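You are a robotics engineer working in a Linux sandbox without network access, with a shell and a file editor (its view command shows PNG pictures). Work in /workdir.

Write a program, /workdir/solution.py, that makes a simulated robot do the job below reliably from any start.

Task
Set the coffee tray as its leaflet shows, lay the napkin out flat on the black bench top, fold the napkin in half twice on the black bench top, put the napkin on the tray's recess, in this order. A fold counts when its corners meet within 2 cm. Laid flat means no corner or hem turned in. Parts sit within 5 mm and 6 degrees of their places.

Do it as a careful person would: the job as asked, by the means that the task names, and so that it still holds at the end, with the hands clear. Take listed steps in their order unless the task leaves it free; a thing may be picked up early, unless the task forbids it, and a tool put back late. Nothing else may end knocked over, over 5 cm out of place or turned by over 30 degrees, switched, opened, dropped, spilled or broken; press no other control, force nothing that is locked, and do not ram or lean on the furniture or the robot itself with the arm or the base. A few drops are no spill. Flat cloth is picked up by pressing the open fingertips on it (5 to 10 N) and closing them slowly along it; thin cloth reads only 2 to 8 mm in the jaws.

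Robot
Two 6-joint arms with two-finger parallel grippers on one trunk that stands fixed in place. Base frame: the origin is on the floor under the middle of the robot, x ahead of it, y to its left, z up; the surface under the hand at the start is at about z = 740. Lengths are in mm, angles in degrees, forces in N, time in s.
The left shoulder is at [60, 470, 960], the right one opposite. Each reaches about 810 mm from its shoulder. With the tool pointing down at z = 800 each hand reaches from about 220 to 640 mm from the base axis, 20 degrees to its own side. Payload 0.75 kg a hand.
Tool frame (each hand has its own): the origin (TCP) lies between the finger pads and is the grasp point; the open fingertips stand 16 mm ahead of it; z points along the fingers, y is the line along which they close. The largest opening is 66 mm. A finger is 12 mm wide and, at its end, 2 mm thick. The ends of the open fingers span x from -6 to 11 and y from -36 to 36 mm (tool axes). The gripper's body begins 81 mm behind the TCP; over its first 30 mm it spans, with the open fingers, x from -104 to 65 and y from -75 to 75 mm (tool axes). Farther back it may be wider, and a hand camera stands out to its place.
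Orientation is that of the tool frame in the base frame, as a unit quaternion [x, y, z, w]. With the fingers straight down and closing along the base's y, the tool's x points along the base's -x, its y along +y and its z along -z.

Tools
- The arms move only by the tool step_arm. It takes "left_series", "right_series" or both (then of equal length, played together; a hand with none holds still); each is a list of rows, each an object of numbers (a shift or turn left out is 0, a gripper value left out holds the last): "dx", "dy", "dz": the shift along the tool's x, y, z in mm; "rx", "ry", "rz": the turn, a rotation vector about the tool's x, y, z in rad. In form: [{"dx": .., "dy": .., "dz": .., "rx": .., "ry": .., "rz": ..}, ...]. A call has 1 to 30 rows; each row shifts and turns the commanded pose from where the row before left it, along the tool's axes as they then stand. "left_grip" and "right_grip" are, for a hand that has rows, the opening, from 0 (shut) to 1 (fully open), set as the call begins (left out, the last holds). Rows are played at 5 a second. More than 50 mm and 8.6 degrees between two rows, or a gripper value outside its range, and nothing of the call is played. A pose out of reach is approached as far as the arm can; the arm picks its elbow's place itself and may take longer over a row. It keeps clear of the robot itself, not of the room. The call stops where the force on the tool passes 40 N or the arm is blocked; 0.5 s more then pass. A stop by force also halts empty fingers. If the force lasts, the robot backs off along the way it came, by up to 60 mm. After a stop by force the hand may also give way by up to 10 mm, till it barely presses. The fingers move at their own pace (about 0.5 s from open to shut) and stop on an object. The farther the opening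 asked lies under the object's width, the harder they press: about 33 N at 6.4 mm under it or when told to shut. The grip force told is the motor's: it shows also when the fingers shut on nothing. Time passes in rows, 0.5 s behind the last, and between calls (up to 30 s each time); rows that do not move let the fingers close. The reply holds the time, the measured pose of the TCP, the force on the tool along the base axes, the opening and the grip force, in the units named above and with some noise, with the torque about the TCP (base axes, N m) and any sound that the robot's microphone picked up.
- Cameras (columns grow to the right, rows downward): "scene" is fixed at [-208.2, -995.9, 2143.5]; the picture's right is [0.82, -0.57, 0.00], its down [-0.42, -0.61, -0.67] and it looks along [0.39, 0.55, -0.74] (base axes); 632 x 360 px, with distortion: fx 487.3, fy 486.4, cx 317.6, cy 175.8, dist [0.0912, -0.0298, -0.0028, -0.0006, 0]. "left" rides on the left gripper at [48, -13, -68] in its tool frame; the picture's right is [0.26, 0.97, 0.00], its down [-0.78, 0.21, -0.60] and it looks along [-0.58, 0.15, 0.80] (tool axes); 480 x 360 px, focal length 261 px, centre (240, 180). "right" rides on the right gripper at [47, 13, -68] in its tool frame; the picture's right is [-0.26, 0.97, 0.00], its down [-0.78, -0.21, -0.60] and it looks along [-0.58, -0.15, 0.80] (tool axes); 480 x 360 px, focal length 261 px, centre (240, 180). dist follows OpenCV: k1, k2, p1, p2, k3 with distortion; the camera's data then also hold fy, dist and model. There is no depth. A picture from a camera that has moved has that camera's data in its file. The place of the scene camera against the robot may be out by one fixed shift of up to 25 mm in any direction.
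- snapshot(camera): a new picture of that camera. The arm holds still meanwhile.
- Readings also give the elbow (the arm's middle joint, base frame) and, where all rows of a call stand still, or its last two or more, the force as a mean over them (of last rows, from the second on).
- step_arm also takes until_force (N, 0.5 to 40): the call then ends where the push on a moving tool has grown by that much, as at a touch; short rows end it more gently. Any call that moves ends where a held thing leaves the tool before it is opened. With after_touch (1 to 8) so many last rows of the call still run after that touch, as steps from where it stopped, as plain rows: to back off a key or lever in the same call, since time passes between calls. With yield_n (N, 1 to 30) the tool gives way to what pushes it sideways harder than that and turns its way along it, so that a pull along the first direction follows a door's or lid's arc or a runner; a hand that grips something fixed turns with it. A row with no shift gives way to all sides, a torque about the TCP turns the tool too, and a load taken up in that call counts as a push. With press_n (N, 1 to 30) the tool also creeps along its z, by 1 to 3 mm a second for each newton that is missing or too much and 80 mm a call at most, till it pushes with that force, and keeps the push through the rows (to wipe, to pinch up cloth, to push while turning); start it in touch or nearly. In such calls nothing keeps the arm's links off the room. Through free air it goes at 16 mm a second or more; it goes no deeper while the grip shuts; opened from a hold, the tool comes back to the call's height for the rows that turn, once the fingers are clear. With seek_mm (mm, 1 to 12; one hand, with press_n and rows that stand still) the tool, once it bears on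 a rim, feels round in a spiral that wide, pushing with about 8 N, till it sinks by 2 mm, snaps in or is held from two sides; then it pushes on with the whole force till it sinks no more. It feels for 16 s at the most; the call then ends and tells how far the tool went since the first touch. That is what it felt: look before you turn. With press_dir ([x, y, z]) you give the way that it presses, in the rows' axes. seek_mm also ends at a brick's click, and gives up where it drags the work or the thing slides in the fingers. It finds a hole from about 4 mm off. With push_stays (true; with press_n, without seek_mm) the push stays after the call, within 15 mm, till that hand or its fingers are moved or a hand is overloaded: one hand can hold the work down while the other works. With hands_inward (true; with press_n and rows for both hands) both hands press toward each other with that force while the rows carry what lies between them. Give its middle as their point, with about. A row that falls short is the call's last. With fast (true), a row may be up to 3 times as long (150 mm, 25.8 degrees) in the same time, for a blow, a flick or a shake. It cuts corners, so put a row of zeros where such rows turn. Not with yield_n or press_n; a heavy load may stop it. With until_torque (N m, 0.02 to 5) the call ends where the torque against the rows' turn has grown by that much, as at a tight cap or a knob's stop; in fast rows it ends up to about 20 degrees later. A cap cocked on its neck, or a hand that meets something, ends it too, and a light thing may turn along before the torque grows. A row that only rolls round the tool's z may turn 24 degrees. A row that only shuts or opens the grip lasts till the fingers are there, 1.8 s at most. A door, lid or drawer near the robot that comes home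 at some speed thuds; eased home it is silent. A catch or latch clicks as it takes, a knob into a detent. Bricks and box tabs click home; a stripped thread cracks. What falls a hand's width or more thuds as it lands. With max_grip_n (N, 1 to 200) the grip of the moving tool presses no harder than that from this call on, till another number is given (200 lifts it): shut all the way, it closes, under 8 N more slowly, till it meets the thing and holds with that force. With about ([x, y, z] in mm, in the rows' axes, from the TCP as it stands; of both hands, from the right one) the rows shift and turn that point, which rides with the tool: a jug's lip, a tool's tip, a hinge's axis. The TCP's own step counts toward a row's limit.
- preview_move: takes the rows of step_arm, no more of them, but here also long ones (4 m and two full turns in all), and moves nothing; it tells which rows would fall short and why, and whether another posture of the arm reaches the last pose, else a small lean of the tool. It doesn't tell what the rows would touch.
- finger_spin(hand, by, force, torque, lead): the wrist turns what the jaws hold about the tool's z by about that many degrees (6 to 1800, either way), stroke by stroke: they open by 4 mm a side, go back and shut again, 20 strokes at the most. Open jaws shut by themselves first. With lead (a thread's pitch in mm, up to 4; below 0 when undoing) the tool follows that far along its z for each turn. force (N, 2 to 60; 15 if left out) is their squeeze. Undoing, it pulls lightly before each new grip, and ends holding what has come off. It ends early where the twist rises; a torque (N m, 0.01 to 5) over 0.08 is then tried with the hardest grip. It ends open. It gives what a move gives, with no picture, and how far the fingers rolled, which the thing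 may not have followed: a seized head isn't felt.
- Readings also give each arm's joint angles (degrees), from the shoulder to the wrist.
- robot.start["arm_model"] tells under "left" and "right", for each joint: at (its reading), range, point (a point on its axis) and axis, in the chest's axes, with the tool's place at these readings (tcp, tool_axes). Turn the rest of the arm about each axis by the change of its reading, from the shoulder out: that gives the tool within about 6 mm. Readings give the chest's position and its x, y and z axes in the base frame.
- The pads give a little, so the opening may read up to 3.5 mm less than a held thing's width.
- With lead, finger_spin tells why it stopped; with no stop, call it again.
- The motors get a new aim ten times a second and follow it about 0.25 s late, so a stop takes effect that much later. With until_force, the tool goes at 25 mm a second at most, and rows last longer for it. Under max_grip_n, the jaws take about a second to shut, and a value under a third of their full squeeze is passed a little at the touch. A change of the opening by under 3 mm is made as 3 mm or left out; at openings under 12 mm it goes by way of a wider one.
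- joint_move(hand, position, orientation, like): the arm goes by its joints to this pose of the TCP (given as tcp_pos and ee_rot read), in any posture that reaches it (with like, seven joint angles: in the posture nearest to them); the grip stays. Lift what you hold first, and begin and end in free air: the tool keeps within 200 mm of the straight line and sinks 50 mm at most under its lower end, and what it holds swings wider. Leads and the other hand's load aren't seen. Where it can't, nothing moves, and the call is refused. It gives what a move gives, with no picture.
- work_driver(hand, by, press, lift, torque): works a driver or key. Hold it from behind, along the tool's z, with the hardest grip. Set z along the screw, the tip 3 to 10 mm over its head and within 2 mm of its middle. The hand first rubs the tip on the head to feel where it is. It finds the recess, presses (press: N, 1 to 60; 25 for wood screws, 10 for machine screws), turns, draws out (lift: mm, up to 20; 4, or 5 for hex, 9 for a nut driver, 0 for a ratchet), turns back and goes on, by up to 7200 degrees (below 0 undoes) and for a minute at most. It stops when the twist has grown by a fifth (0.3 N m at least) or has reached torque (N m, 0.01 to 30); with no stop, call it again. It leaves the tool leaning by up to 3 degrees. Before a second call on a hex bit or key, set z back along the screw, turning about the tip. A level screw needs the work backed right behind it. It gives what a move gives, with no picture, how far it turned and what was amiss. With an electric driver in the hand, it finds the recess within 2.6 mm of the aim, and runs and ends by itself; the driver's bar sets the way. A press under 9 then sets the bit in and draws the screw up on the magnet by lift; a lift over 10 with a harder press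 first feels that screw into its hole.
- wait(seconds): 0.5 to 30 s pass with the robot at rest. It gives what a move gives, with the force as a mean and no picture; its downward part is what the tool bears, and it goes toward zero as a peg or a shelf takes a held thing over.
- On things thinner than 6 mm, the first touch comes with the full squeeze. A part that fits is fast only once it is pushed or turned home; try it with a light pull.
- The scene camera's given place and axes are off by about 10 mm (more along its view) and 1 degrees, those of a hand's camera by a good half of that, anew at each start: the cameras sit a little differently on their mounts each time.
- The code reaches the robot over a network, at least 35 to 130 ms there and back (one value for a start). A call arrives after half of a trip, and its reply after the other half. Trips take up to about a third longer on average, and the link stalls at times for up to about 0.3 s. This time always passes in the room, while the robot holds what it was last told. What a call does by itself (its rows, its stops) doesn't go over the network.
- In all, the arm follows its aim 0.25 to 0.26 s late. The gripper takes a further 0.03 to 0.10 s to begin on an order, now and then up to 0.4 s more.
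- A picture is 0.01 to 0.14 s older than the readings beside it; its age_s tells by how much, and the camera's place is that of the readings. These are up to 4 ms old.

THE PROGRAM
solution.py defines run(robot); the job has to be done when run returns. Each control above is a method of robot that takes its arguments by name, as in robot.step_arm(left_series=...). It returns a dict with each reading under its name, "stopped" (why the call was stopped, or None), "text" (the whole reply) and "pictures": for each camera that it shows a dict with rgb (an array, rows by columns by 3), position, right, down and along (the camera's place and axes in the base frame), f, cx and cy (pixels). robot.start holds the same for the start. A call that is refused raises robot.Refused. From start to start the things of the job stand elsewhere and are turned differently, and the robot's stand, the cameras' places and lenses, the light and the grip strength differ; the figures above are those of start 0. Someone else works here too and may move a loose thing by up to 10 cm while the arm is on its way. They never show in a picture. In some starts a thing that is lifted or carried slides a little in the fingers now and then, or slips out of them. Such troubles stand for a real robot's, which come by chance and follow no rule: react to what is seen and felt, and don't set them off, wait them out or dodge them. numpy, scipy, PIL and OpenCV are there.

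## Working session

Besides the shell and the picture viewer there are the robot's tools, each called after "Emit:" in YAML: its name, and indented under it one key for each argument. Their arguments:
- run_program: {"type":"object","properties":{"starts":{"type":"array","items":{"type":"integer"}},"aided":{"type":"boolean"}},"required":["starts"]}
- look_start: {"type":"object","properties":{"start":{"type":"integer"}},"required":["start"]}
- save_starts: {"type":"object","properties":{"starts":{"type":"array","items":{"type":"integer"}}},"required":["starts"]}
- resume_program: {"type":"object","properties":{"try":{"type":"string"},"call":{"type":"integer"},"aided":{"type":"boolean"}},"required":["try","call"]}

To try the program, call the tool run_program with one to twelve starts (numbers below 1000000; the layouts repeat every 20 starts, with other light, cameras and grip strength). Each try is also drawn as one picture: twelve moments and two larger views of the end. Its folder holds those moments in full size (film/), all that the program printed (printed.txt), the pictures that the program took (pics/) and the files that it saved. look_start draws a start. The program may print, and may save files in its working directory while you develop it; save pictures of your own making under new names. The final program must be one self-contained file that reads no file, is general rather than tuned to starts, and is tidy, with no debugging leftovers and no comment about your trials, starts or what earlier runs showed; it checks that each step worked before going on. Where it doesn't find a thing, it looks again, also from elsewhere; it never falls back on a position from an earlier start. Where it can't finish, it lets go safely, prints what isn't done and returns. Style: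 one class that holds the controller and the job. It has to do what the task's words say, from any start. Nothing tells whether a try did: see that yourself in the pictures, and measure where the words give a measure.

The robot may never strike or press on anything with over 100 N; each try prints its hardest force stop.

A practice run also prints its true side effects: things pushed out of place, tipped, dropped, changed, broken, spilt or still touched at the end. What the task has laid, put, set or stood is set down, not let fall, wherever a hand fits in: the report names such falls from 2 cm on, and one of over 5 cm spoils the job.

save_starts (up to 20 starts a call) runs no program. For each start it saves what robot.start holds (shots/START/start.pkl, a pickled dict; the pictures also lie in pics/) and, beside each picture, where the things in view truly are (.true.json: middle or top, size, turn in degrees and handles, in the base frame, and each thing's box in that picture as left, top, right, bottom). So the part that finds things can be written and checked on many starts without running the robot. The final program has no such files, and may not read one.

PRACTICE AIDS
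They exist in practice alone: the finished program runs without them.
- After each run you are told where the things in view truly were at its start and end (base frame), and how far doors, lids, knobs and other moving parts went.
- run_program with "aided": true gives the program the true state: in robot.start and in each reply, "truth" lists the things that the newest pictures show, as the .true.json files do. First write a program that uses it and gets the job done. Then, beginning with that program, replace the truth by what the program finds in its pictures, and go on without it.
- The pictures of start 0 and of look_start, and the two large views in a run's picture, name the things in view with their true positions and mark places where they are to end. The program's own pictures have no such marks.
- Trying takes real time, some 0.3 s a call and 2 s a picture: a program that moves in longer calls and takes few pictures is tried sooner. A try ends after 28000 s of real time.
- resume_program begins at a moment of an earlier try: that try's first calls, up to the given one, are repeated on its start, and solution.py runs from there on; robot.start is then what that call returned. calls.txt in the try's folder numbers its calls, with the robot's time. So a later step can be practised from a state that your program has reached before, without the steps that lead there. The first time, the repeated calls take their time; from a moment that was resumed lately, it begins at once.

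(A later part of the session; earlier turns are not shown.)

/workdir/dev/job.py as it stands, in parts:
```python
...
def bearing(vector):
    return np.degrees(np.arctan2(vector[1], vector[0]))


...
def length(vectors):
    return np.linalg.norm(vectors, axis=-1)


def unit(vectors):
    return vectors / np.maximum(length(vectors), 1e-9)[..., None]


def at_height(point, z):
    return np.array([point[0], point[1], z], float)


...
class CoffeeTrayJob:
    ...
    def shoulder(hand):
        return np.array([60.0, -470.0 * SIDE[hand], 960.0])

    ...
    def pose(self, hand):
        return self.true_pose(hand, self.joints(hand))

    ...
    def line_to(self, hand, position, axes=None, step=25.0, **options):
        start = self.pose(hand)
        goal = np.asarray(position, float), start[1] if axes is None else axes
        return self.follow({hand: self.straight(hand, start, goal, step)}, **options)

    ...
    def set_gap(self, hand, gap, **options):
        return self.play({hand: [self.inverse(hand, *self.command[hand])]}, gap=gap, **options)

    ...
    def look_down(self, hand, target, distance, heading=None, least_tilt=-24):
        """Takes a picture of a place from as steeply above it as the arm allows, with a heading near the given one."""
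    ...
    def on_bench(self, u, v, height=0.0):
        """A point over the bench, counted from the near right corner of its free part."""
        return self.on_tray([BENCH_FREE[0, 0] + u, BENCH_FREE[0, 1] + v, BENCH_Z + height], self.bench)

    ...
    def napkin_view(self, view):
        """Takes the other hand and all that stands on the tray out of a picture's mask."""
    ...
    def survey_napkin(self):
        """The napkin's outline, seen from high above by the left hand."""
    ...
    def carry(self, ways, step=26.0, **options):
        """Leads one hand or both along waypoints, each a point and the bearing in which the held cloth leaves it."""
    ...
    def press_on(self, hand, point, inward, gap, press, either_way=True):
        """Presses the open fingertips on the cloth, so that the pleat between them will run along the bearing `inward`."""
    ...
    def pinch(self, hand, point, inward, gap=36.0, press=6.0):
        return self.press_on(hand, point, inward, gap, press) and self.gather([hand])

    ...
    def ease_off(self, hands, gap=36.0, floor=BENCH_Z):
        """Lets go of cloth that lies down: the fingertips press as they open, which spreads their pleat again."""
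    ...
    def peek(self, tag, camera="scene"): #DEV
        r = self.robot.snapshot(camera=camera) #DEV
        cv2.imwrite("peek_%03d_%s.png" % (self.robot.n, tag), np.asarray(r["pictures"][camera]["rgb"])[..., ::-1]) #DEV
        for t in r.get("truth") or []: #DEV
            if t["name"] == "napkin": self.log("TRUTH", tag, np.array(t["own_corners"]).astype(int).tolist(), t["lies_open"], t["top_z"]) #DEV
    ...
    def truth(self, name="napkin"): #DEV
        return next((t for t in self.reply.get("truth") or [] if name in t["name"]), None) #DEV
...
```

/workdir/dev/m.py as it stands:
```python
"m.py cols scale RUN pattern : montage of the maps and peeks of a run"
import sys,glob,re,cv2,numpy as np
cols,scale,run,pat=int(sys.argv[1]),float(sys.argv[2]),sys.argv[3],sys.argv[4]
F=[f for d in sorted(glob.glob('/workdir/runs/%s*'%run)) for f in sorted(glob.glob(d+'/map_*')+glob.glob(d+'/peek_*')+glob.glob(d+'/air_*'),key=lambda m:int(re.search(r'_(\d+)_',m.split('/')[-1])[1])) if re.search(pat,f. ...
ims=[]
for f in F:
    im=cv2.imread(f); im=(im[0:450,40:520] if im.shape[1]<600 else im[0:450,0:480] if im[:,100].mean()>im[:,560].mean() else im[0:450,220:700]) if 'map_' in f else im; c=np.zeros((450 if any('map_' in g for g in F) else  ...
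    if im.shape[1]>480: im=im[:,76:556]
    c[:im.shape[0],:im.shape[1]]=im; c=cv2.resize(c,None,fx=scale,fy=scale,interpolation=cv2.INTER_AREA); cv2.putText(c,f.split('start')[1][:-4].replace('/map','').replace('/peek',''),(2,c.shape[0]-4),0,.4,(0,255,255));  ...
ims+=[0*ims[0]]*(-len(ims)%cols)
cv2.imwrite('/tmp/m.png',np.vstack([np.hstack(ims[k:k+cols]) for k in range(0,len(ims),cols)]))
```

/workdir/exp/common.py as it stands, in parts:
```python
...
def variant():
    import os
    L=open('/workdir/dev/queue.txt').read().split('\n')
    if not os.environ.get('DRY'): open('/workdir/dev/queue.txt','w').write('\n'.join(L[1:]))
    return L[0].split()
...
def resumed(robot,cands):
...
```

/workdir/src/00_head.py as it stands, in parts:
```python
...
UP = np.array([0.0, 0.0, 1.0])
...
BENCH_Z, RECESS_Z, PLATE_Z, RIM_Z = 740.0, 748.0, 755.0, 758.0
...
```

View /tmp/m.png

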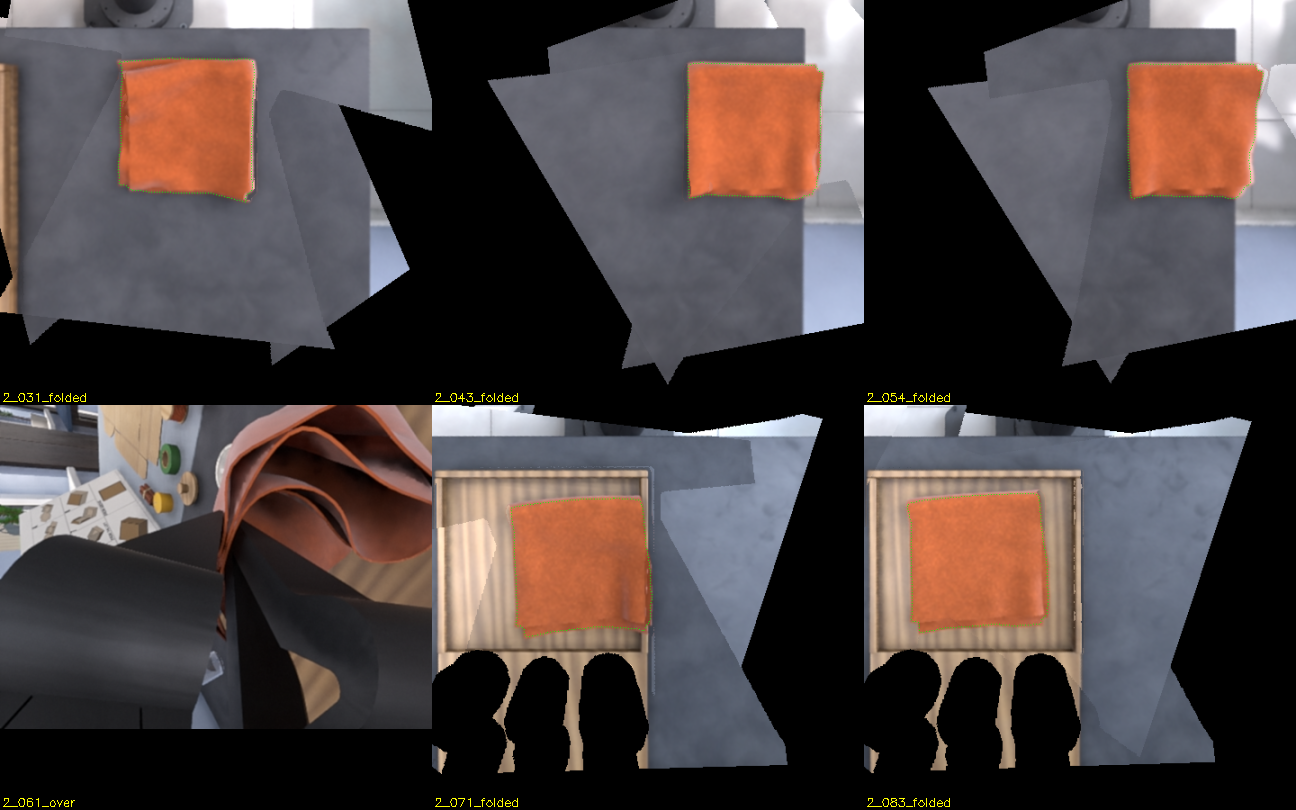

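```bash
cd /workdir; cp -r src dev/src_ctx18b
for s in 0 1 3 4 6 9 10 11; do echo == $s; grep -E "faults|DRAG|UNTUCK|LAY|survey|RESULT|SHAPE" runs/095_start$s/log.txt | grep -v TRUTH | cut -c8-120 | head -22; done
```

```text
== 0
#29 LAY sideways 339 1.7 1.7
#54 LAY toward 243 2.0 1.7
#73 faults 0.90 [1.1 0.3 0.4 0.3] [253. 283. 289. 275.] [0. 2. 0. 2.] [371. 405.]
#80 DRAG 0 0 [5.4 2.5 3.6 1.8] [0 1 0 0] 45
#84 faults 0.95 [2.5 0.4 0.3 0.5] [259. 260. 293. 294.] [0. 8. 0. 0.] [380. 401.]
#91 DRAG 0 2 [5.6 3.3 3.5 1.6] [1 1 0 1] 39
#95 faults 0.99 [2.5 0.2 0.5 0.5] [292. 288. 294. 287.] [0. 2. 0. 0.] [412. 409.]
#95 UNTUCK 0 7
#111 faults 0.79 [0.6 0.8 0.5 0.4] [219. 283. 293. 225.] [28.  0.  0.  0.] [325. 385.]
#118 DRAG 0 2 [9.7 5.  6.1 4.2] [1 1 0 1] 83
#122 faults 0.98 [0.4 0.3 0.6 0.5] [284. 293. 294. 280.] [4. 1. 0. 0.] [403. 411.]
#157 SHAPE [151. 309.] [15. 19.  5.  5.] fill 0.958 turn -2 true [14, 23, 291, 294, 306, 279]
#172 SHAPE [153. 157.] [ 6.  7.  4. 10.] fill 0.957 turn -1 true [7, 8, 20, 23, 11, 24]
#193 SHAPE [249. 143.] [ 32. 141.   1.   4.] fill 0.420 turn -23 true [6, 14, 24, 29, 18, 24]
#211 SHAPE [343. 144.] [ 38. 142.   1.   5.] fill 0.309 turn -17 true [6, 15, 24, 29, 18, 24]
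#231 SHAPE [356. 144.] [ 37. 141.   1.   7.] fill 0.313 turn -17 true [6, 15, 24, 29, 18, 24]
#249 SHAPE [357. 143.] [ 32. 136.   2.   7.] fill 0.336 turn -17 true [6, 15, 24, 29, 18, 24]
#267 SHAPE [358. 145.] [ 36. 138.   2.   7.] fill 0.331 turn -17 true [6, 15, 24, 29, 18, 24]
#271 RESULT budget
== 1
#30 LAY sideways 336 1.8 1.4
#69 LAY toward 249 1.8 1.4
#87 faults 0.94 [0.5 0.4 0.2 0.3] [275. 291. 288. 279.] [0. 0. 0. 1.] [408. 393.]
#95 DRAG 1 1 [2.1 2.5 1.1 2.4] [0 0 0 1] 28
#99 faults 0.98 [0.5 0.4 0.2 0.3] [287. 297. 290. 288.] [0. 0. 2. 0.] [417. 404.]
#124 SHAPE [149. 317.] [21. 23.  6. 13.] fill 0.931 turn 0 true [22, 28, 293, 293, 311, 275]
#139 SHAPE [149. 164.] [24.  9.  5.  9.] fill 0.905 turn 2 true [8, 9, 25, 31, 14, 26]
#160 SHAPE [405. 275.] [  3.   0. 194. 124.] fill 0.210 turn 33 true [8, 11, 36, 46, 15, 37]
#164 RESULT budget
== 3
#38 LAY sideways 312 2.4 1.3
#77 LAY toward 257 2.1 1.3
#94 faults 0.94 [0.4 2.1 0.3 0. ] [280. 268. 289. 277.] [0. 0. 0. 1.] [403. 385.]
#101 DRAG 1 1 [2.2 5.1 2.1 2.6] [0 0 1 1] 35
#105 faults 0.97 [0.5 1.9 0.2 0.1] [287. 275. 290. 282.] [0. 0. 0. 0.] [409. 393.]
#116 DRAG 1 3 [1.6 4.1 1.4 2.1] [0 0 0 0] 29
#120 faults 0.97 [0.5 1.9 0.2 0.2] [281. 275. 293. 289.] [0. 0. 0. 1.] [409. 396.]
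#120 UNTUCK 1 21
#137 faults 0.94 [0.5 1.9 0.3 0.2] [278. 261. 293. 287.] [0. 2. 0. 0.] [401. 390.]
#148 DRAG 1 1 [2.2 4.9 2.3 2.1] [0 0 0 0] 31
#152 faults 0.98 [0.5 1.7 0.3 0.2] [284. 281. 293. 284.] [0. 0. 0. 1.] [407. 401.]
#162 DRAG 0 2 [1.8 3.4 1.4 1.5] [1 1 0 0] 26
#166 faults 0.93 [0.6 1.  0.5 0.2] [278. 284. 279. 283.] [0. 2. 3. 0.] [404. 391.]
#178 DRAG 0 0 [2.2 3.3 2.  2.5] [0 0 0 0] 26
#182 faults 0.96 [0.5 1.  0.5 0.1] [288. 276. 284. 289.] [0. 0. 1. 1.] [408. 395.]
#219 SHAPE [148. 303.] [ 3. 15.  8. 21.] fill 0.941 turn 1 true [31, 37, 271, 276, 295, 251]
#223 RESULT budget
== 4
#31 LAY sideways 343 1.8 1.4
#94 LAY sideways 260 2.1 1.0
#122 LAY toward 307 1.8 0.7
#162 LAY sideways 239 1.8 1.8
#187 LAY toward 258 2.1 1.8
#205 RESULT budget
== 6
#29 LAY sideways 336 1.4 1.4
#55 LAY toward 244 2.2 1.4
#75 faults 0.92 [0.6 0.3 0.8 0.4] [274. 288. 283. 286.] [0. 6. 0. 2.] [405. 395.]
#83 DRAG 1 1 [2.2 2.5 2.2 2.3] [0 0 0 0] 27
#87 faults 0.92 [0.6 0.5 0.7 0.5] [276. 287. 284. 288.] [ 1. 12.  0.  1.] [403. 399.]
#95 DRAG 2 2 [2.2 2.7 2.5 2.1] [1 0 0 0] 26
#99 faults 0.94 [0.5 0.3 1.  0.5] [271. 294. 296. 288.] [1. 9. 0. 2.] [416. 396.]
#108 DRAG 3 3 [1.6 2.7 1.6 2. ] [0 0 0 0] 26
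#112 faults 0.94 [0.6 0.3 0.9 0.2] [273. 291. 297. 293.] [ 1. 10.  0.  2.] [412. 403.]
#120 DRAG 0 0 [1.7 2.2 1.8 1.2] [0 0 0 0] 26
#124 faults 0.94 [0.5 0.4 0.9 0.2] [277. 292. 295. 293.] [ 1. 10.  0.  3.] [414. 403.]
#124 UNTUCK 1 16
#144 faults 0.76 [0.5 1.1 0.8 0.2] [253. 179. 297. 295.] [ 5. 11.  0.  0.] [374. 338.]
#152 DRAG 1 1 [4.2 9.8 6.4 4.7] [1 0 0 1] 72
#156 faults 0.84 [0.4 1.8 0.6 0.2] [261. 246. 295. 292.] [18. 11.  0.  0.] [395. 377.]
#164 DRAG 1 3 [2.8 6.3 3.3 2.7] [1 1 0 0] 41
#168 faults 0.87 [0.5 2.3 0.9 0.2] [269. 270. 295. 294.] [21. 14.  0.  0.] [395. 401.]
#177 DRAG 1 3 [2.9 5.  2.9 1.3] [0 1 0 0] 26
#181 faults 0.88 [0.5 2.3 1.  0.3] [254. 276. 299. 294.] [17. 10.  0.  0.] [398. 395.]
#181 RESULT budget
== 9
#42 LAY sideways 317 2.0 1.3
#66 LAY toward 230 1.8 1.3
#111 LAY sideways 335 2.2 1.5
#134 LAY toward 213 2.2 1.5
#152 faults 0.74 [3.2 0.5 0.8 0.5] [226. 286. 267. 247.] [20.  0.  0. 28.] [366. 358.]
#161 DRAG 0 2 [8.7 6.  4.7 6. ] [1 1 0 0] 45
#165 faults 0.84 [3.2 0.3 0.4 0.4] [270. 294. 287. 247.] [ 9.  1.  0. 27.] [405. 370.]
#172 DRAG 0 0 [5.3 3.7 1.5 4.7] [0 0 0 0] 26
#176 faults 0.81 [2.5 0.5 0.5 0.4] [257. 290. 276. 243.] [ 5.  2.  0. 10.] [388. 363.]
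#176 UNTUCK 0 12
#193 faults 0.66 [2.1 0.2 0.4 0.4] [209. 289. 278. 176.] [25.  0.  0. 39.] [340. 321.]
#203 DRAG 0 2 [11.9  8.1  5.4  9.5] [1 1 0 1] 71
#207 faults 0.81 [2.1 1.4 0.3 0.5] [264. 293. 284. 232.] [ 6.  1.  0. 29.] [393. 364.]
#207 RESULT budget
== 10
#40 LAY sideways 314 1.9 1.3
#78 LAY toward 231 2.5 1.3
#129 LAY sideways 333 1.7 1.7
#153 LAY toward 231 1.7 1.7
#172 faults 0.89 [1.  2.3 0.6 0.7] [285. 271. 277. 272.] [0. 0. 4. 8.] [398. 383.]
#181 DRAG 1 1 [3.  5.2 2.9 3.8] [0 0 1 1] 36
#185 faults 0.96 [0.4 1.1 0.8 0.5] [294. 273. 286. 290.] [0. 3. 2. 2.] [410. 398.]
#193 DRAG 2 2 [1.1 2.9 2.1 2.1] [0 0 0 0] 26
#197 faults 0.95 [0.5 0.9 0.6 0.4] [292. 275. 288. 288.] [0. 6. 3. 2.] [417. 391.]
#206 DRAG 3 3 [0.9 3.1 1.4 2.3] [0 0 0 0] 30
#210 faults 0.98 [0.4 3.2 0.4 0.2] [287. 273. 294. 292.] [0. 0. 1. 3.] [417. 393.]
#210 UNTUCK 1 27
#227 faults 0.94 [0.3 1.1 0.7 0.2] [287. 265. 290. 292.] [0. 5. 0. 1.] [409. 393.]
#238 DRAG 1 1 [1.2 3.5 2.2 1.9] [0 0 1 0] 29
#242 faults 0.97 [0.4 0.7 0.6 0.2] [292. 277. 293. 291.] [0. 6. 1. 2.] [414. 401.]
#251 DRAG 0 0 [0.9 2.2 1.5 1.4] [0 0 0 0] 26
#255 faults 0.97 [0.4 0.9 0.6 0.2] [292. 279. 289. 293.] [0. 0. 1. 2.] [417. 398.]
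#294 SHAPE [151. 304.] [ 4. 15.  5.  5.] fill 0.946 turn 0 true [7, 27, 283, 297, 304, 276]
#310 SHAPE [159. 156.] [ 8.  7. 12.  3.] fill 0.922 turn -2 true [5, 11, 48, 53, 16, 49]
#314 RESULT budget
== 11
#29 LAY sideways 341 2.0 1.7
#53 LAY sideways 336 2.0 1.4
#92 LAY toward 335 2.0 1.4
#128 LAY sideways 334 2.0 1.4
#152 LAY toward 260 1.7 1.4
#171 faults 0.94 [0.5 0.9 2.3 0.4] [277. 298. 269. 288.] [6. 0. 0. 4.] [387. 413.]
#180 DRAG 2 2 [2.9 1.7 4.8 1.6] [1 1 0 0] 33
#184 faults 0.98 [0.4 0.6 2.5 0.4] [294. 290. 276. 288.] [0. 0. 0. 3.] [397. 414.]
#191 DRAG 2 2 [1.9 1.1 4.4 1.4] [0 0 0 0] 26
#195 faults 0.98 [0.4 0.5 1.7 0.4] [294. 272. 298. 287.] [0. 4. 0. 3.] [400. 413.]
#202 DRAG 0 0 [1.7 1.5 3.3 0.9] [0 0 0 1] 26
#206 faults 0.99 [0.4 0.5 1.8 0.4] [296. 274. 294. 289.] [1. 2. 0. 2.] [402. 414.]
#214 DRAG 1 1 [1.5 1.3 3.3 0.8] [0 0 0 0] 26
#218 faults 0.97 [0.4 0.5 1.9 0.4] [301. 302. 265. 285.] [1. 0. 2. 3.] [392. 422.]
#225 DRAG 2 2 [2.2 0.4 4.2 1.3] [0 1 0 0] 30
#229 faults 0.99 [0.4 0.6 2.5 0.4] [297. 280. 293. 289.] [0. 2. 0. 2.] [402. 417.]
#237 DRAG 3 3 [1.5 1.1 4.  0.8] [0 0 0 0] 26
#241 faults 0.97 [0.4 0.6 1.4 0.2] [291. 270. 299. 290.] [3. 4. 0. 4.] [393. 420.]
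#241 UNTUCK 0 12
#253 faults 0.95 [0.4 0.5 1.6 0.3] [287. 275. 297. 277.] [2. 3. 0. 7.] [391. 413.]
#261 DRAG 0 0 [2.7 1.6 3.7 1.1] [0 0 0 1] 30
#265 faults 0.99 [0.3 0.6 2.2 0.3] [296. 302. 267. 290.] [2. 0. 2. 2.] [400. 416.]
```

```bash
cd /workdir; for s in 3 10 11 6 2 5 7 12; do echo == $s; grep -E "survey|UNTUCK|trailed" runs/095_start$s/log.txt | cut -c8-140 | sed -n 2,9p; done; ls runs/095_start3 runs/095_start10 runs/095_start11 | grep survey | tr '\n' ' '
```

```text
== 3
#49 TRUTH survey 0.39 [[373, 144, 38], [219, 177, 1], [45, 9, 82], [168, 235, 1]] 0.4 827.0
#94 TRUTH survey 0.94 [[293, 364, 1], [277, 93, 19], [13, 70, 19], [2, 346, 10]] 0.93 761.0
#105 TRUTH survey 0.97 [[339, 325, 1], [322, 53, 19], [50, 33, 1], [46, 316, 8]] 0.95 759.0
#120 TRUTH survey 0.97 [[329, 336, 1], [311, 66, 19], [41, 41, 1], [33, 330, 4]] 0.96 759.0
#120 UNTUCK 1 21
#137 TRUTH survey 0.94 [[335, 326, 1], [317, 64, 19], [57, 33, 1], [40, 321, 4]] 0.94 759.0
#152 TRUTH survey 0.98 [[376, 297, 1], [357, 26, 19], [83, 10, 1], [80, 296, 5]] 0.97 759.0
#166 TRUTH survey 0.93 [[393, 321, 1], [376, 54, 19], [109, 39, 1], [113, 323, 6]] 0.93 759.0
== 10
#52 TRUTH survey 0.36 [[325, 93, 1], [171, 249, 1], [48, 4, 45], [165, 223, 4]] 0.4 817.0
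#97 TRUTH survey 0.46 [[265, 332, 1], [6, 346, 13], [22, 65, 2], [19, 322, 8]] 0.48 767.0
#140 TRUTH survey 0.42 [[374, 160, 3], [167, 252, 0], [44, 28, 42], [120, 267, 1]] 0.46 812.0
#172 TRUTH survey 0.89 [[285, 380, 1], [298, 107, 21], [29, 71, 4], [7, 345, 7]] 0.89 765.0
#185 TRUTH survey 0.96 [[340, 342, 1], [349, 68, 16], [73, 28, 1], [52, 319, 5]] 0.95 764.0
#197 TRUTH survey 0.95 [[354, 362, 1], [358, 84, 15], [85, 40, 1], [64, 330, 6]] 0.94 763.0
#210 TRUTH survey 0.98 [[332, 378, 1], [334, 102, 21], [65, 54, 1], [39, 348, 3]] 0.97 761.0
#210 UNTUCK 1 27
== 11
#40 TRUTH survey 0.22 [[45, -24, 46], [125, 82, 24], [366, 187, 8], [149, 12, 29]] 0.23 810.0
#65 TRUTH survey 0.22 [[45, -27, 46], [126, 84, 23], [375, 150, 8], [138, 33, 1]] 0.23 810.0
#108 TRUTH survey 0.35 [[12, -44, 9], [34, 106, 8], [151, 322, 10], [151, 46, 1]] 0.38 774.0
#139 TRUTH survey 0.48 [[160, 231, 1], [46, -28, 20], [157, 153, 1], [357, 107, 11]] 0.49 807.0
#171 TRUTH survey 0.94 [[17, 329, 5], [2, 41, 1], [272, 18, 13], [286, 282, 1]] 0.94 756.0
#184 TRUTH survey 0.98 [[43, 352, 6], [8, 66, 1], [297, 34, 13], [308, 300, 1]] 0.98 753.0
#195 TRUTH survey 0.98 [[75, 377, 6], [36, 91, 1], [325, 56, 13], [338, 322, 1]] 0.97 753.0
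#206 TRUTH survey 0.99 [[56, 363, 6], [16, 75, 1], [307, 42, 13], [324, 308, 1]] 0.98 753.0
== 6
#41 TRUTH survey 0.51 [[122, 235, 5], [48, -26, 62], [167, 192, 4], [387, 132, 9]] 0.53 825.0
#75 TRUTH survey 0.92 [[17, 320, 7], [23, 32, 1], [284, 37, 1], [301, 321, 8]] 0.92 751.0
#87 TRUTH survey 0.92 [[32, 302, 7], [41, 14, 1], [305, 21, 1], [317, 302, 9]] 0.92 752.0
#99 TRUTH survey 0.94 [[49, 321, 7], [64, 33, 1], [322, 46, 1], [337, 329, 17]] 0.93 757.0
#112 TRUTH survey 0.94 [[31, 342, 4], [48, 49, 1], [309, 60, 1], [324, 342, 14]] 0.93 754.0
#124 TRUTH survey 0.94 [[19, 325, 5], [33, 32, 1], [297, 45, 1], [308, 327, 17]] 0.94 757.0
#124 UNTUCK 1 16
#134 TRUTH trailed [[24, 319, 3], [73, 26, 1], [287, 106, 33], [316, 296, 16]] 0.74 773.0
== 2
#63 TRUTH survey 0.65 [[38, 16, 25], [141, 283, 1], [395, 186, 31], [209, 191, 2]] 0.66 799.0
#104 TRUTH survey 0.94 [[13, 63, 1], [-4, 342, 2], [283, 368, 3], [291, 80, 1]] 0.95 754.0
#119 TRUTH survey 0.96 [[51, 30, 1], [30, 310, 9], [320, 337, 2], [337, 48, 1]] 0.97 752.0
#163 TRUTH survey 0.26 [[158, 189, 2], [178, 169, 1], [191, 164, 7], [171, 161, 1]] 0.27 762.0
== 5
#48 TRUTH survey 0.48 [[391, 198, 10], [214, 218, 1], [59, 17, 49], [172, 261, 1]] 0.49 811.0
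#80 TRUTH survey 0.92 [[307, 376, 1], [317, 88, 5], [37, 62, 1], [25, 350, 4]] 0.93 755.0
#92 TRUTH survey 0.94 [[298, 365, 1], [316, 83, 5], [25, 46, 1], [13, 336, 4]] 0.94 750.0
#104 TRUTH survey 0.95 [[280, 348, 1], [301, 65, 5], [11, 25, 1], [-3, 316, 4]] 0.94 749.0
#115 TRUTH survey 0.96 [[294, 365, 1], [309, 74, 5], [25, 39, 2], [4, 328, 5]] 0.95 748.0
== 7
#40 TRUTH survey 0.52 [[49, 32, 45], [133, 304, 1], [388, 232, 17], [108, 232, 3]] 0.55 809.0
#83 TRUTH survey 0.97 [[24, 67, 1], [14, 358, 6], [301, 376, 1], [314, 83, 1]] 0.97 749.0
#129 TRUTH survey 0.25 [[176, 180, 1], [140, 183, 4], [177, 169, 3], [176, 160, 1]] 0.26 765.0
#162 TRUTH survey 0.48 [[46, 23, 39], [114, 271, 1], [389, 216, 15], [136, 292, 9]] 0.49 810.0
#195 TRUTH survey 0.95 [[38, 37, 1], [12, 306, 1], [278, 374, 4], [288, 107, 3]] 0.95 748.0
#206 TRUTH survey 0.96 [[89, 0, 1], [64, 261, 1], [329, 333, 5], [345, 68, 4]] 0.96 751.0
#221 TRUTH survey 0.97 [[56, 20, 1], [20, 295, 1], [289, 365, 5], [308, 99, 3]] 0.97 749.0
#221 UNTUCK 1 26
== 12
#56 TRUTH survey 0.41 [[371, 79, 16], [204, 96, 12], [48, -62, 63], [147, 171, 6]] 0.42 817.0
#86 TRUTH survey 0.83 [[282, 331, 1], [303, 45, 1], [30, 34, 1], [17, 292, 4]] 0.84 771.0
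#98 TRUTH survey 0.95 [[258, 361, 1], [271, 77, 1], [-12, 51, 9], [-31, 336, 3]] 0.95 750.0
#110 TRUTH survey 0.96 [[274, 347, 1], [295, 58, 1], [5, 35, 7], [-11, 317, 5]] 0.96 749.0
#122 TRUTH survey 0.96 [[290, 317, 1], [289, 28, 1], [0, 27, 6], [2, 309, 5]] 0.96 750.0
#186 TRUTH survey 0.25 [[168, 19, 20], [164, 5, 21], [173, 55, 1], [163, 41, 14]] 0.24 786.0
map_007_survey.png map_052_survey.png map_097_survey.png map_140_survey.png map_172_survey.png map_185_survey.png map_197_survey.png map_210_survey.png map_227_survey.png map_242_survey.png map_255_survey.png map_269_survey.png map_314_survey.png map_007_survey.png map_040_survey.png map_065_survey.png map_108_survey.png map_139_survey.png map_171_survey.png map_184_survey.png map_195_survey.png map_206_survey.png map_218_survey.png map_229_survey.png map_241_survey.png map_253_survey.png map_265_survey.png map_007_survey.png map_049_survey.png map_094_survey.png map_105_survey.png map_120_survey.png map_137_survey.png map_152_survey.png map_166_survey.png map_182_survey.png map_193_survey.png map_223_survey.png 
```

```bash
cd /workdir; python3 - <<'EOF'
import cv2,numpy as np,glob
L=[(3,94),(3,105),(3,137),(3,182),(10,172),(10,210),(10,227),(10,255),(11,171),(11,184),(11,229),(6,124)]
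ims=[]
for s,n in L:
    im=cv2.imread(glob.glob('runs/095_start%d/map_%03d_survey.png'%(s,n))[0])[30:430,90:490]; cv2.putText(im,'%d_%d'%(s,n),(2,12),0,.5,(0,255,255)); ims.append(im)
cv2.imwrite('/tmp/m.png',np.vstack([np.hstack(ims[k:k+4]) for k in range(0,12,4)]))
EOF
```

```text
(no output)
```

View /tmp/m.png

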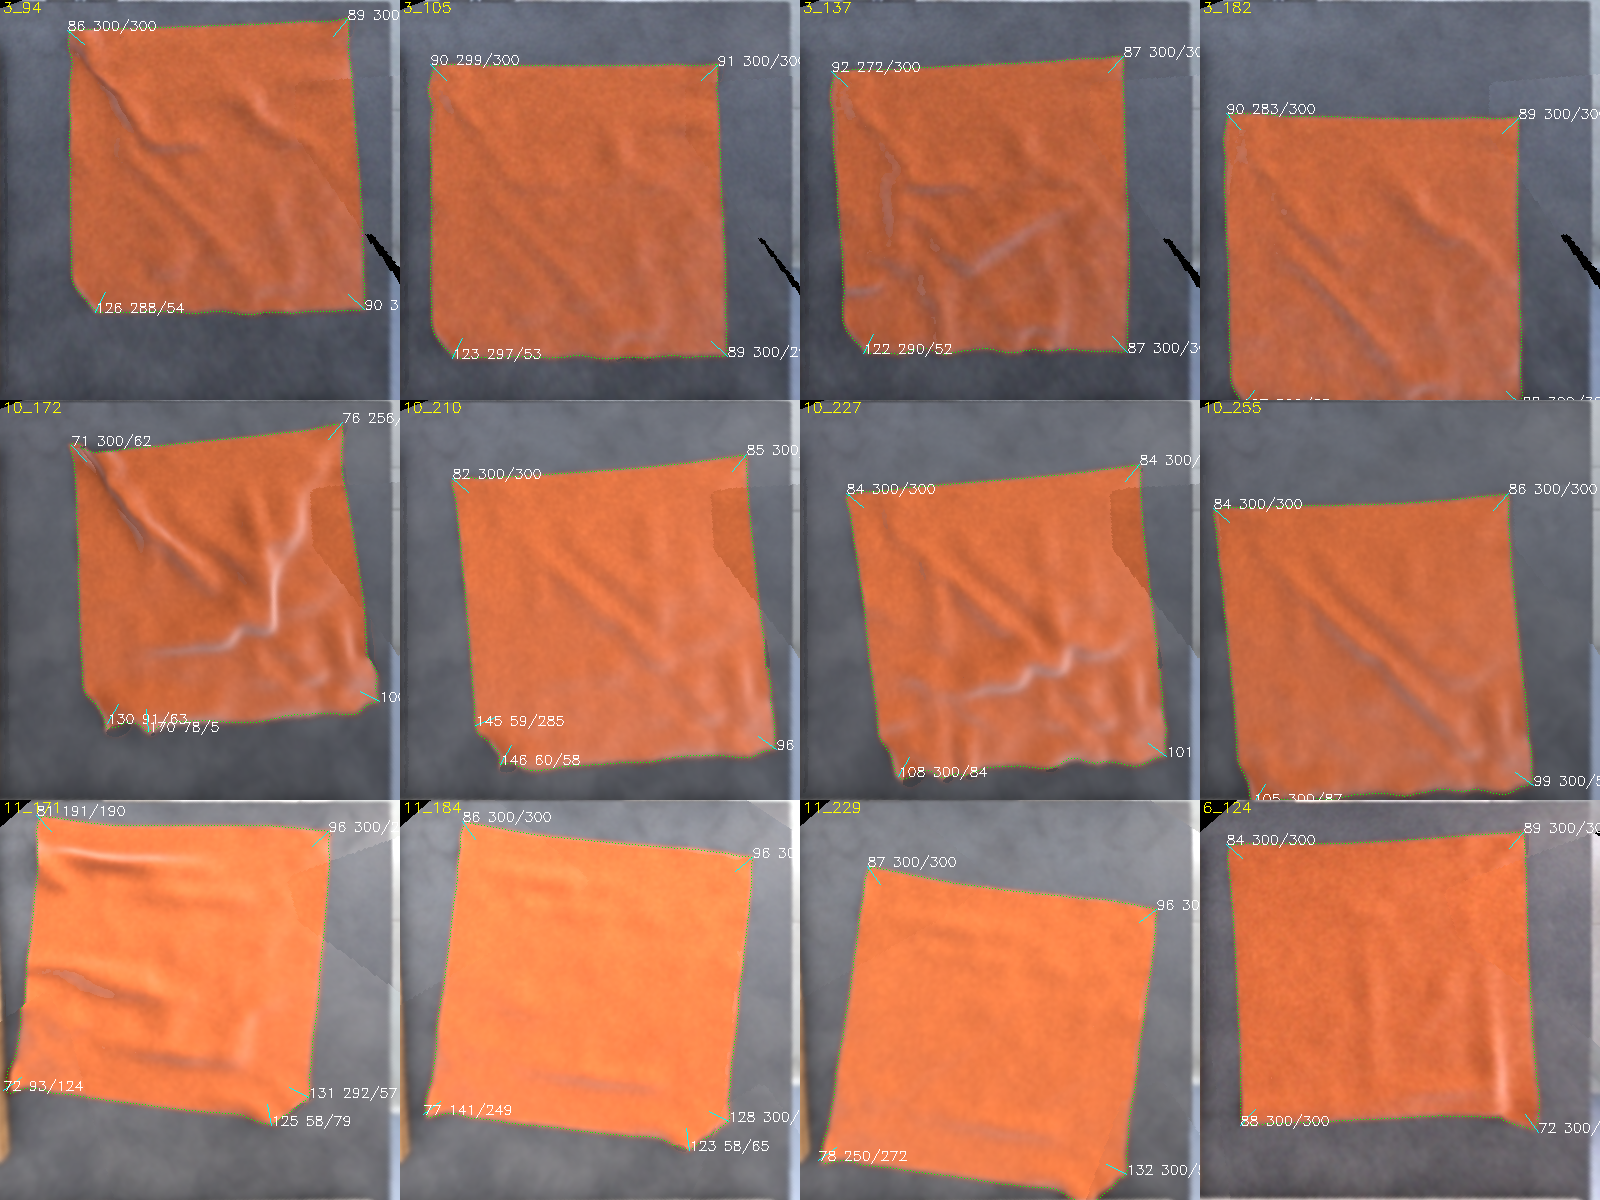

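```bash
cd /workdir; ls runs/095_start3/ck_* runs/095_start10/ck_* runs/095_start11/ck_* runs/095_start7/ck_*  runs/095_start6/ck_*; cat > exp/d1.py <<'EOF'
exec(open('/workdir/exp/common.py').read())
def run(robot):
    v=variant(); print(v)
    J=resumed(robot,[('095_start3','c94'),('095_start10','c172'),('095_start11','c171')])
    k=int(v[0])
    def state(tag,views=()):
        o=J.survey_napkin() if tag=='start' else None
        C=np.array(J.truth()['own_corners'])-J.on_bench(0,0)
        print(tag,C.round().astype(int).tolist(),J.truth()['top_z'],J.truth()['lies_open'],[round(length(C[i]-C[i-1])) for i in range(4)])
        return o
    def corner():
        C=np.array(J.truth()['own_corners'])+[-2,0,0]; c=C[k]; out=unit(at_height(C[k-1]+C[k-3]-2*C[k-2],0)); return at_height(c,BENCH_Z),out,c[2]-740
    def look(tag):
        c,out,z=corner()
        for h in (-45,25):
            J.napkin_view(J.look_down('left',c,130,bearing(c-J.shoulder('left'))+h,0)); J.peek(tag,'left')
        state(tag)
    state('start'); look('a')
    for rem in v[1:]:
        c,out,z=corner()
        if z<6: break
        if rem[0]=='s':
            d=float(rem[1:]); J.press_on('left',c-d*out,bearing(-out),10,6); state('pressed'); J.set_gap('left',50,max_grip_n=200); state('spread'); J.line_to('left',J.pose('left')[0]+45*UP)
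        if rem[0]=='p':
            J.pinch('left',c-float(rem[1:])*out,bearing(-out),36,6); state('pinched %s'%J.gap['left']); J.carry({'left':[(c+12*UP+25*out,bearing(-out))]}); J.ease_off(['left'],44)
        look(rem)
EOF
printf '1 s10 s0 p8\n' > dev/queue.txt;  python3 dev/build.py exp/d1.py | sort -u
```

```text
runs/095_start10/ck_c172.pkl
runs/095_start10/ck_c314.pkl
runs/095_start10/ck_c7.pkl
runs/095_start10/ck_c97.pkl
runs/095_start10/ck_f1_290.pkl
runs/095_start10/ck_f2_306.pkl
runs/095_start10/ck_flat255.pkl
runs/095_start10/ck_mid270.pkl
runs/095_start11/ck_c108.pkl
runs/095_start11/ck_c171.pkl
runs/095_start11/ck_c7.pkl
runs/095_start3/ck_c223.pkl
runs/095_start3/ck_c7.pkl
runs/095_start3/ck_c94.pkl
runs/095_start3/ck_f1_215.pkl
runs/095_start3/ck_flat182.pkl
runs/095_start3/ck_mid194.pkl
runs/095_start6/ck_c7.pkl
runs/095_start6/ck_c75.pkl
runs/095_start7/ck_c129.pkl
runs/095_start7/ck_c195.pkl
runs/095_start7/ck_c7.pkl
runs/095_start7/ck_c83.pkl
runs/095_start7/ck_f1_105.pkl
runs/095_start7/ck_f2_121.pkl
runs/095_start7/ck_flat83.pkl
runs/095_start7/ck_mid84.pkl
NO ATTRIBUTE P 2157
NO ATTRIBUTE P 2162
NO ATTRIBUTE P 2186
```

Emit:
resume_program:
  try: "095_start3"
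  call: 94
  aided: true

```text
start 3: the program ran to its end; ended at 240 s after 53 calls; force stops 0; side effects: none; picture: runs/111_start3/film.png
truly, at the start (base frame, mm): small water glass middle [720.0, -286.0, 776.0], turned -63.0 degrees; brass candle dish middle [595.0, -343.0, 746.0], turned 164.0 degrees; mini pumpkin middle [755.0, -382.0, 763.0], turned -146.0 degrees; red sugar pot middle [467.0, -345.0, 759.0], turned -162.0 degrees; little cream jug middle [367.0, -344.0, 766.0], turned -61.0 degrees; little saucer middle [387.0, -420.0, 748.0], turned -90.0 degrees; green coffee cup middle [287.0, -413.0, 765.0], turned -95.0 degrees; wooden sugar lid middle [465.0, -420.0, 753.0], turned -90.0 degrees; night light candle middle [578.0, -421.0, 751.0], turned 58.0 degrees; napkin middle [404.0, 101.0, 757.0], its own corners [[471.0, 205.0, 748.0], [407.0, 130.0, 741.0], [288.0, 36.0, 741.0], [438.0, 72.0, 760.0]], 24% lying open; black bench top top [545.0, -67.0, 740.0], turned 90.0 degrees; tray's recess top [391.0, -172.0, 748.0], turned -90.0 degrees; raffia spool middle [395.0, -535.0, 754.0], turned -90.0 degrees; pin frog middle [315.0, -535.0, 750.0], turned -90.0 degrees; stem tape middle [475.0, -535.0, 749.0], turned -90.0 degrees; oak coffee tray middle [460.0, -172.0, 749.0], turned -90.0 degrees
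truly, at the end (base frame, mm): small water glass middle [720.0, -286.0, 776.0], turned -63.0 degrees; brass candle dish middle [595.0, -343.0, 746.0], turned 164.0 degrees; mini pumpkin middle [755.0, -382.0, 763.0], turned -146.0 degrees; red sugar pot middle [467.0, -345.0, 759.0], turned -162.0 degrees; little cream jug middle [367.0, -344.0, 766.0], turned -61.0 degrees; little saucer middle [387.0, -420.0, 748.0], turned -90.0 degrees; green coffee cup middle [287.0, -413.0, 765.0], turned -95.0 degrees; wooden sugar lid middle [465.0, -420.0, 753.0], turned -90.0 degrees; night light candle middle [578.0, -421.0, 751.0], turned 58.0 degrees; napkin middle [443.0, 132.0, 742.0], its own corners [[585.0, 281.0, 741.0], [577.0, 19.0, 758.0], [310.0, -19.0, 741.0], [292.0, 267.0, 747.0]], 93% lying open; black bench top top [545.0, -67.0, 740.0], turned 90.0 degrees; tray's recess top [391.0, -172.0, 748.0], turned -90.0 degrees; oak coffee tray middle [460.0, -172.0, 749.0], turned -90.0 degrees; tray leaflet middle [748.0, 96.0, 873.0], turned -90.0 degrees; pin frog middle [315.0, -535.0, 750.0], turned -90.0 degrees; raffia spool middle [395.0, -535.0, 754.0], turned -90.0 degrees
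truly, parts that move: brown box inner wall turns from 90 (shut) to 0 (open) degrees: -0 at the start, -0 to -0 on the way, -0 at the end
['1', 's10', 's0', 'p8']
('095_start3', 'c94') 0.5
start [[294, 365, 1], [278, 94, 19], [14, 71, 19], [3, 347, 10]] 761.0 0.93 [292, 272, 265, 276]
a [[294, 365, 1], [278, 94, 19], [14, 71, 19], [3, 347, 10]] 761.0 0.93 [292, 272, 265, 276]
pressed [[294, 365, 1], [281, 91, 19], [14, 70, 18], [3, 347, 10]] 760.0 0.93 [292, 275, 268, 277]
spread [[294, 366, 1], [284, 104, 19], [17, 63, 1], [2, 347, 9]] 759.0 0.95 [293, 263, 271, 285]
s10 [[294, 366, 1], [284, 101, 19], [17, 63, 1], [2, 347, 9]] 759.0 0.95 [293, 266, 270, 285]
pressed [[294, 366, 1], [285, 101, 16], [17, 63, 1], [2, 347, 9]] 756.0 0.95 [293, 266, 271, 285]
spread [[294, 366, 1], [282, 100, 16], [17, 63, 1], [2, 347, 9]] 756.0 0.95 [293, 267, 268, 285]
s0 [[294, 366, 1], [283, 101, 17], [17, 63, 1], [2, 347, 9]] 757.0 0.95 [293, 266, 269, 285]
pinched 1.6 [[307, 351, 1], [284, 86, 22], [33, 52, 1], [11, 341, 6]] 762.0 0.89 [296, 267, 254, 290]
p8 [[326, 336, 1], [318, 74, 18], [51, 36, 1], [33, 322, 7]] 758.0 0.93 [293, 263, 270, 287]
```

```bash
cd /workdir; python3 dev/m.py 4 0.9 111_start3 'peek'
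```

```text
(no output)
```

View /tmp/m.png

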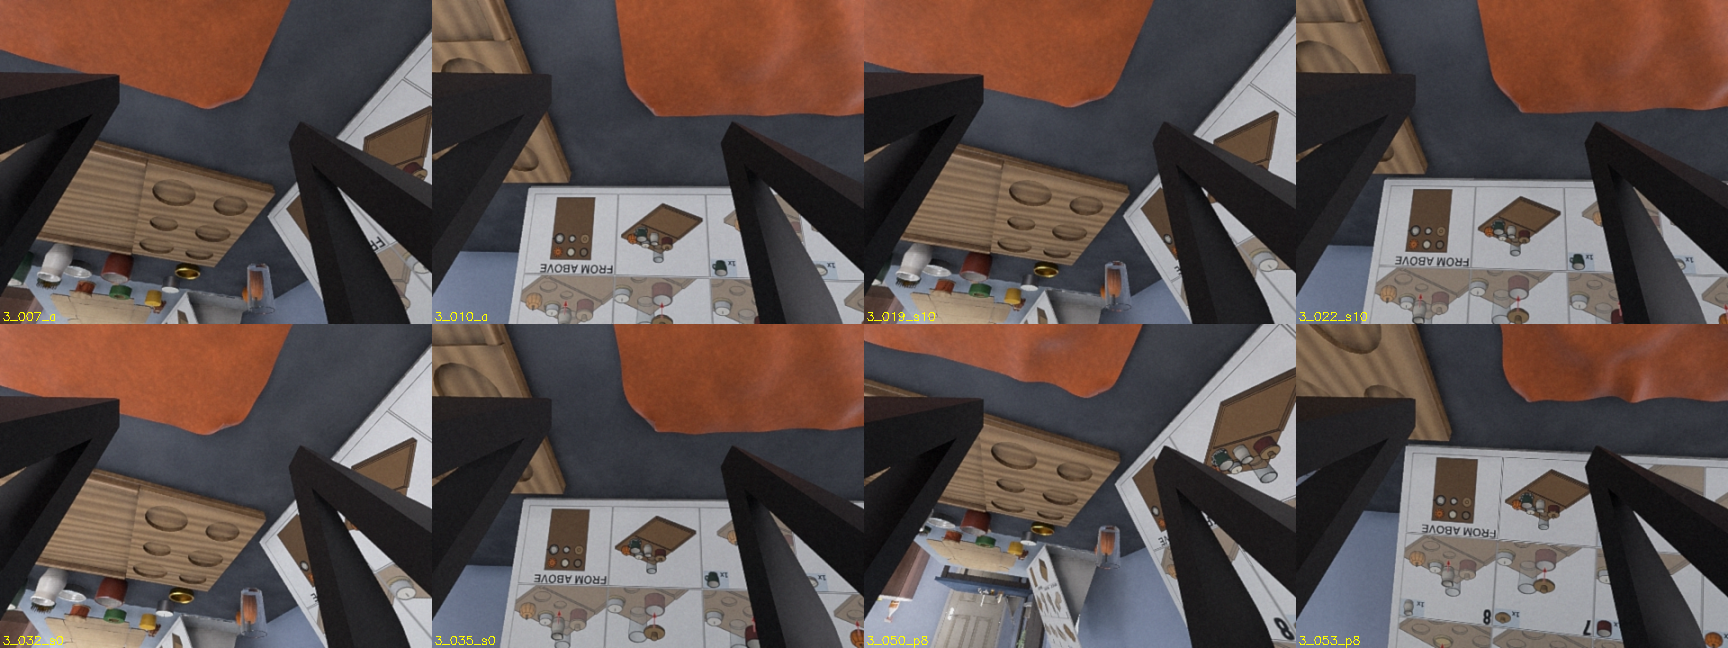

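```bash
cd /workdir; python3 - <<'EOF'
import cv2,numpy as np
R='runs/111_start3/'
ims=[]
for f,(x,y) in (('peek_007_a',(240,100)),('peek_010_a',(235,110)),('peek_032_s0',(240,100)),('peek_035_s0',(240,100)),('peek_050_p8',(245,60)),('peek_053_p8',(245,65))):
    im=cv2.imread(R+f+'.png')[y-55:y+45,x-65:x+65].astype(np.float32); im=cv2.resize(im,None,fx=4.5,fy=4.5,interpolation=cv2.INTER_CUBIC); ims.append(np.clip((im-20)*1.9,0,255).astype(np.uint8))
cv2.imwrite('/tmp/m.png',np.vstack([np.hstack(ims[:3]),np.hstack(ims[3:])]))
EOF
cat runs/111_start3/log.txt | cut -c1-150 | grep -v TRUTH
```

```text
 187.7 #14 press left 9.9 [-0.58 -1.11  2.88] [7.4, -7.9, 8.0] 139 -41 12
 203.5 #27 press left 10.0 [2.52 0.24 3.3 ] [7.7, -6.5, 10.4] 139 -41 15
 218.3 #39 press left 36.0 [ 1.59 -0.58  3.06] [-11.0, 9.3, 8.8] 139 -41 12
 222.0 #40 soft ('left', 1.9)
 223.4 #41 firm ('left', 1.6)
```

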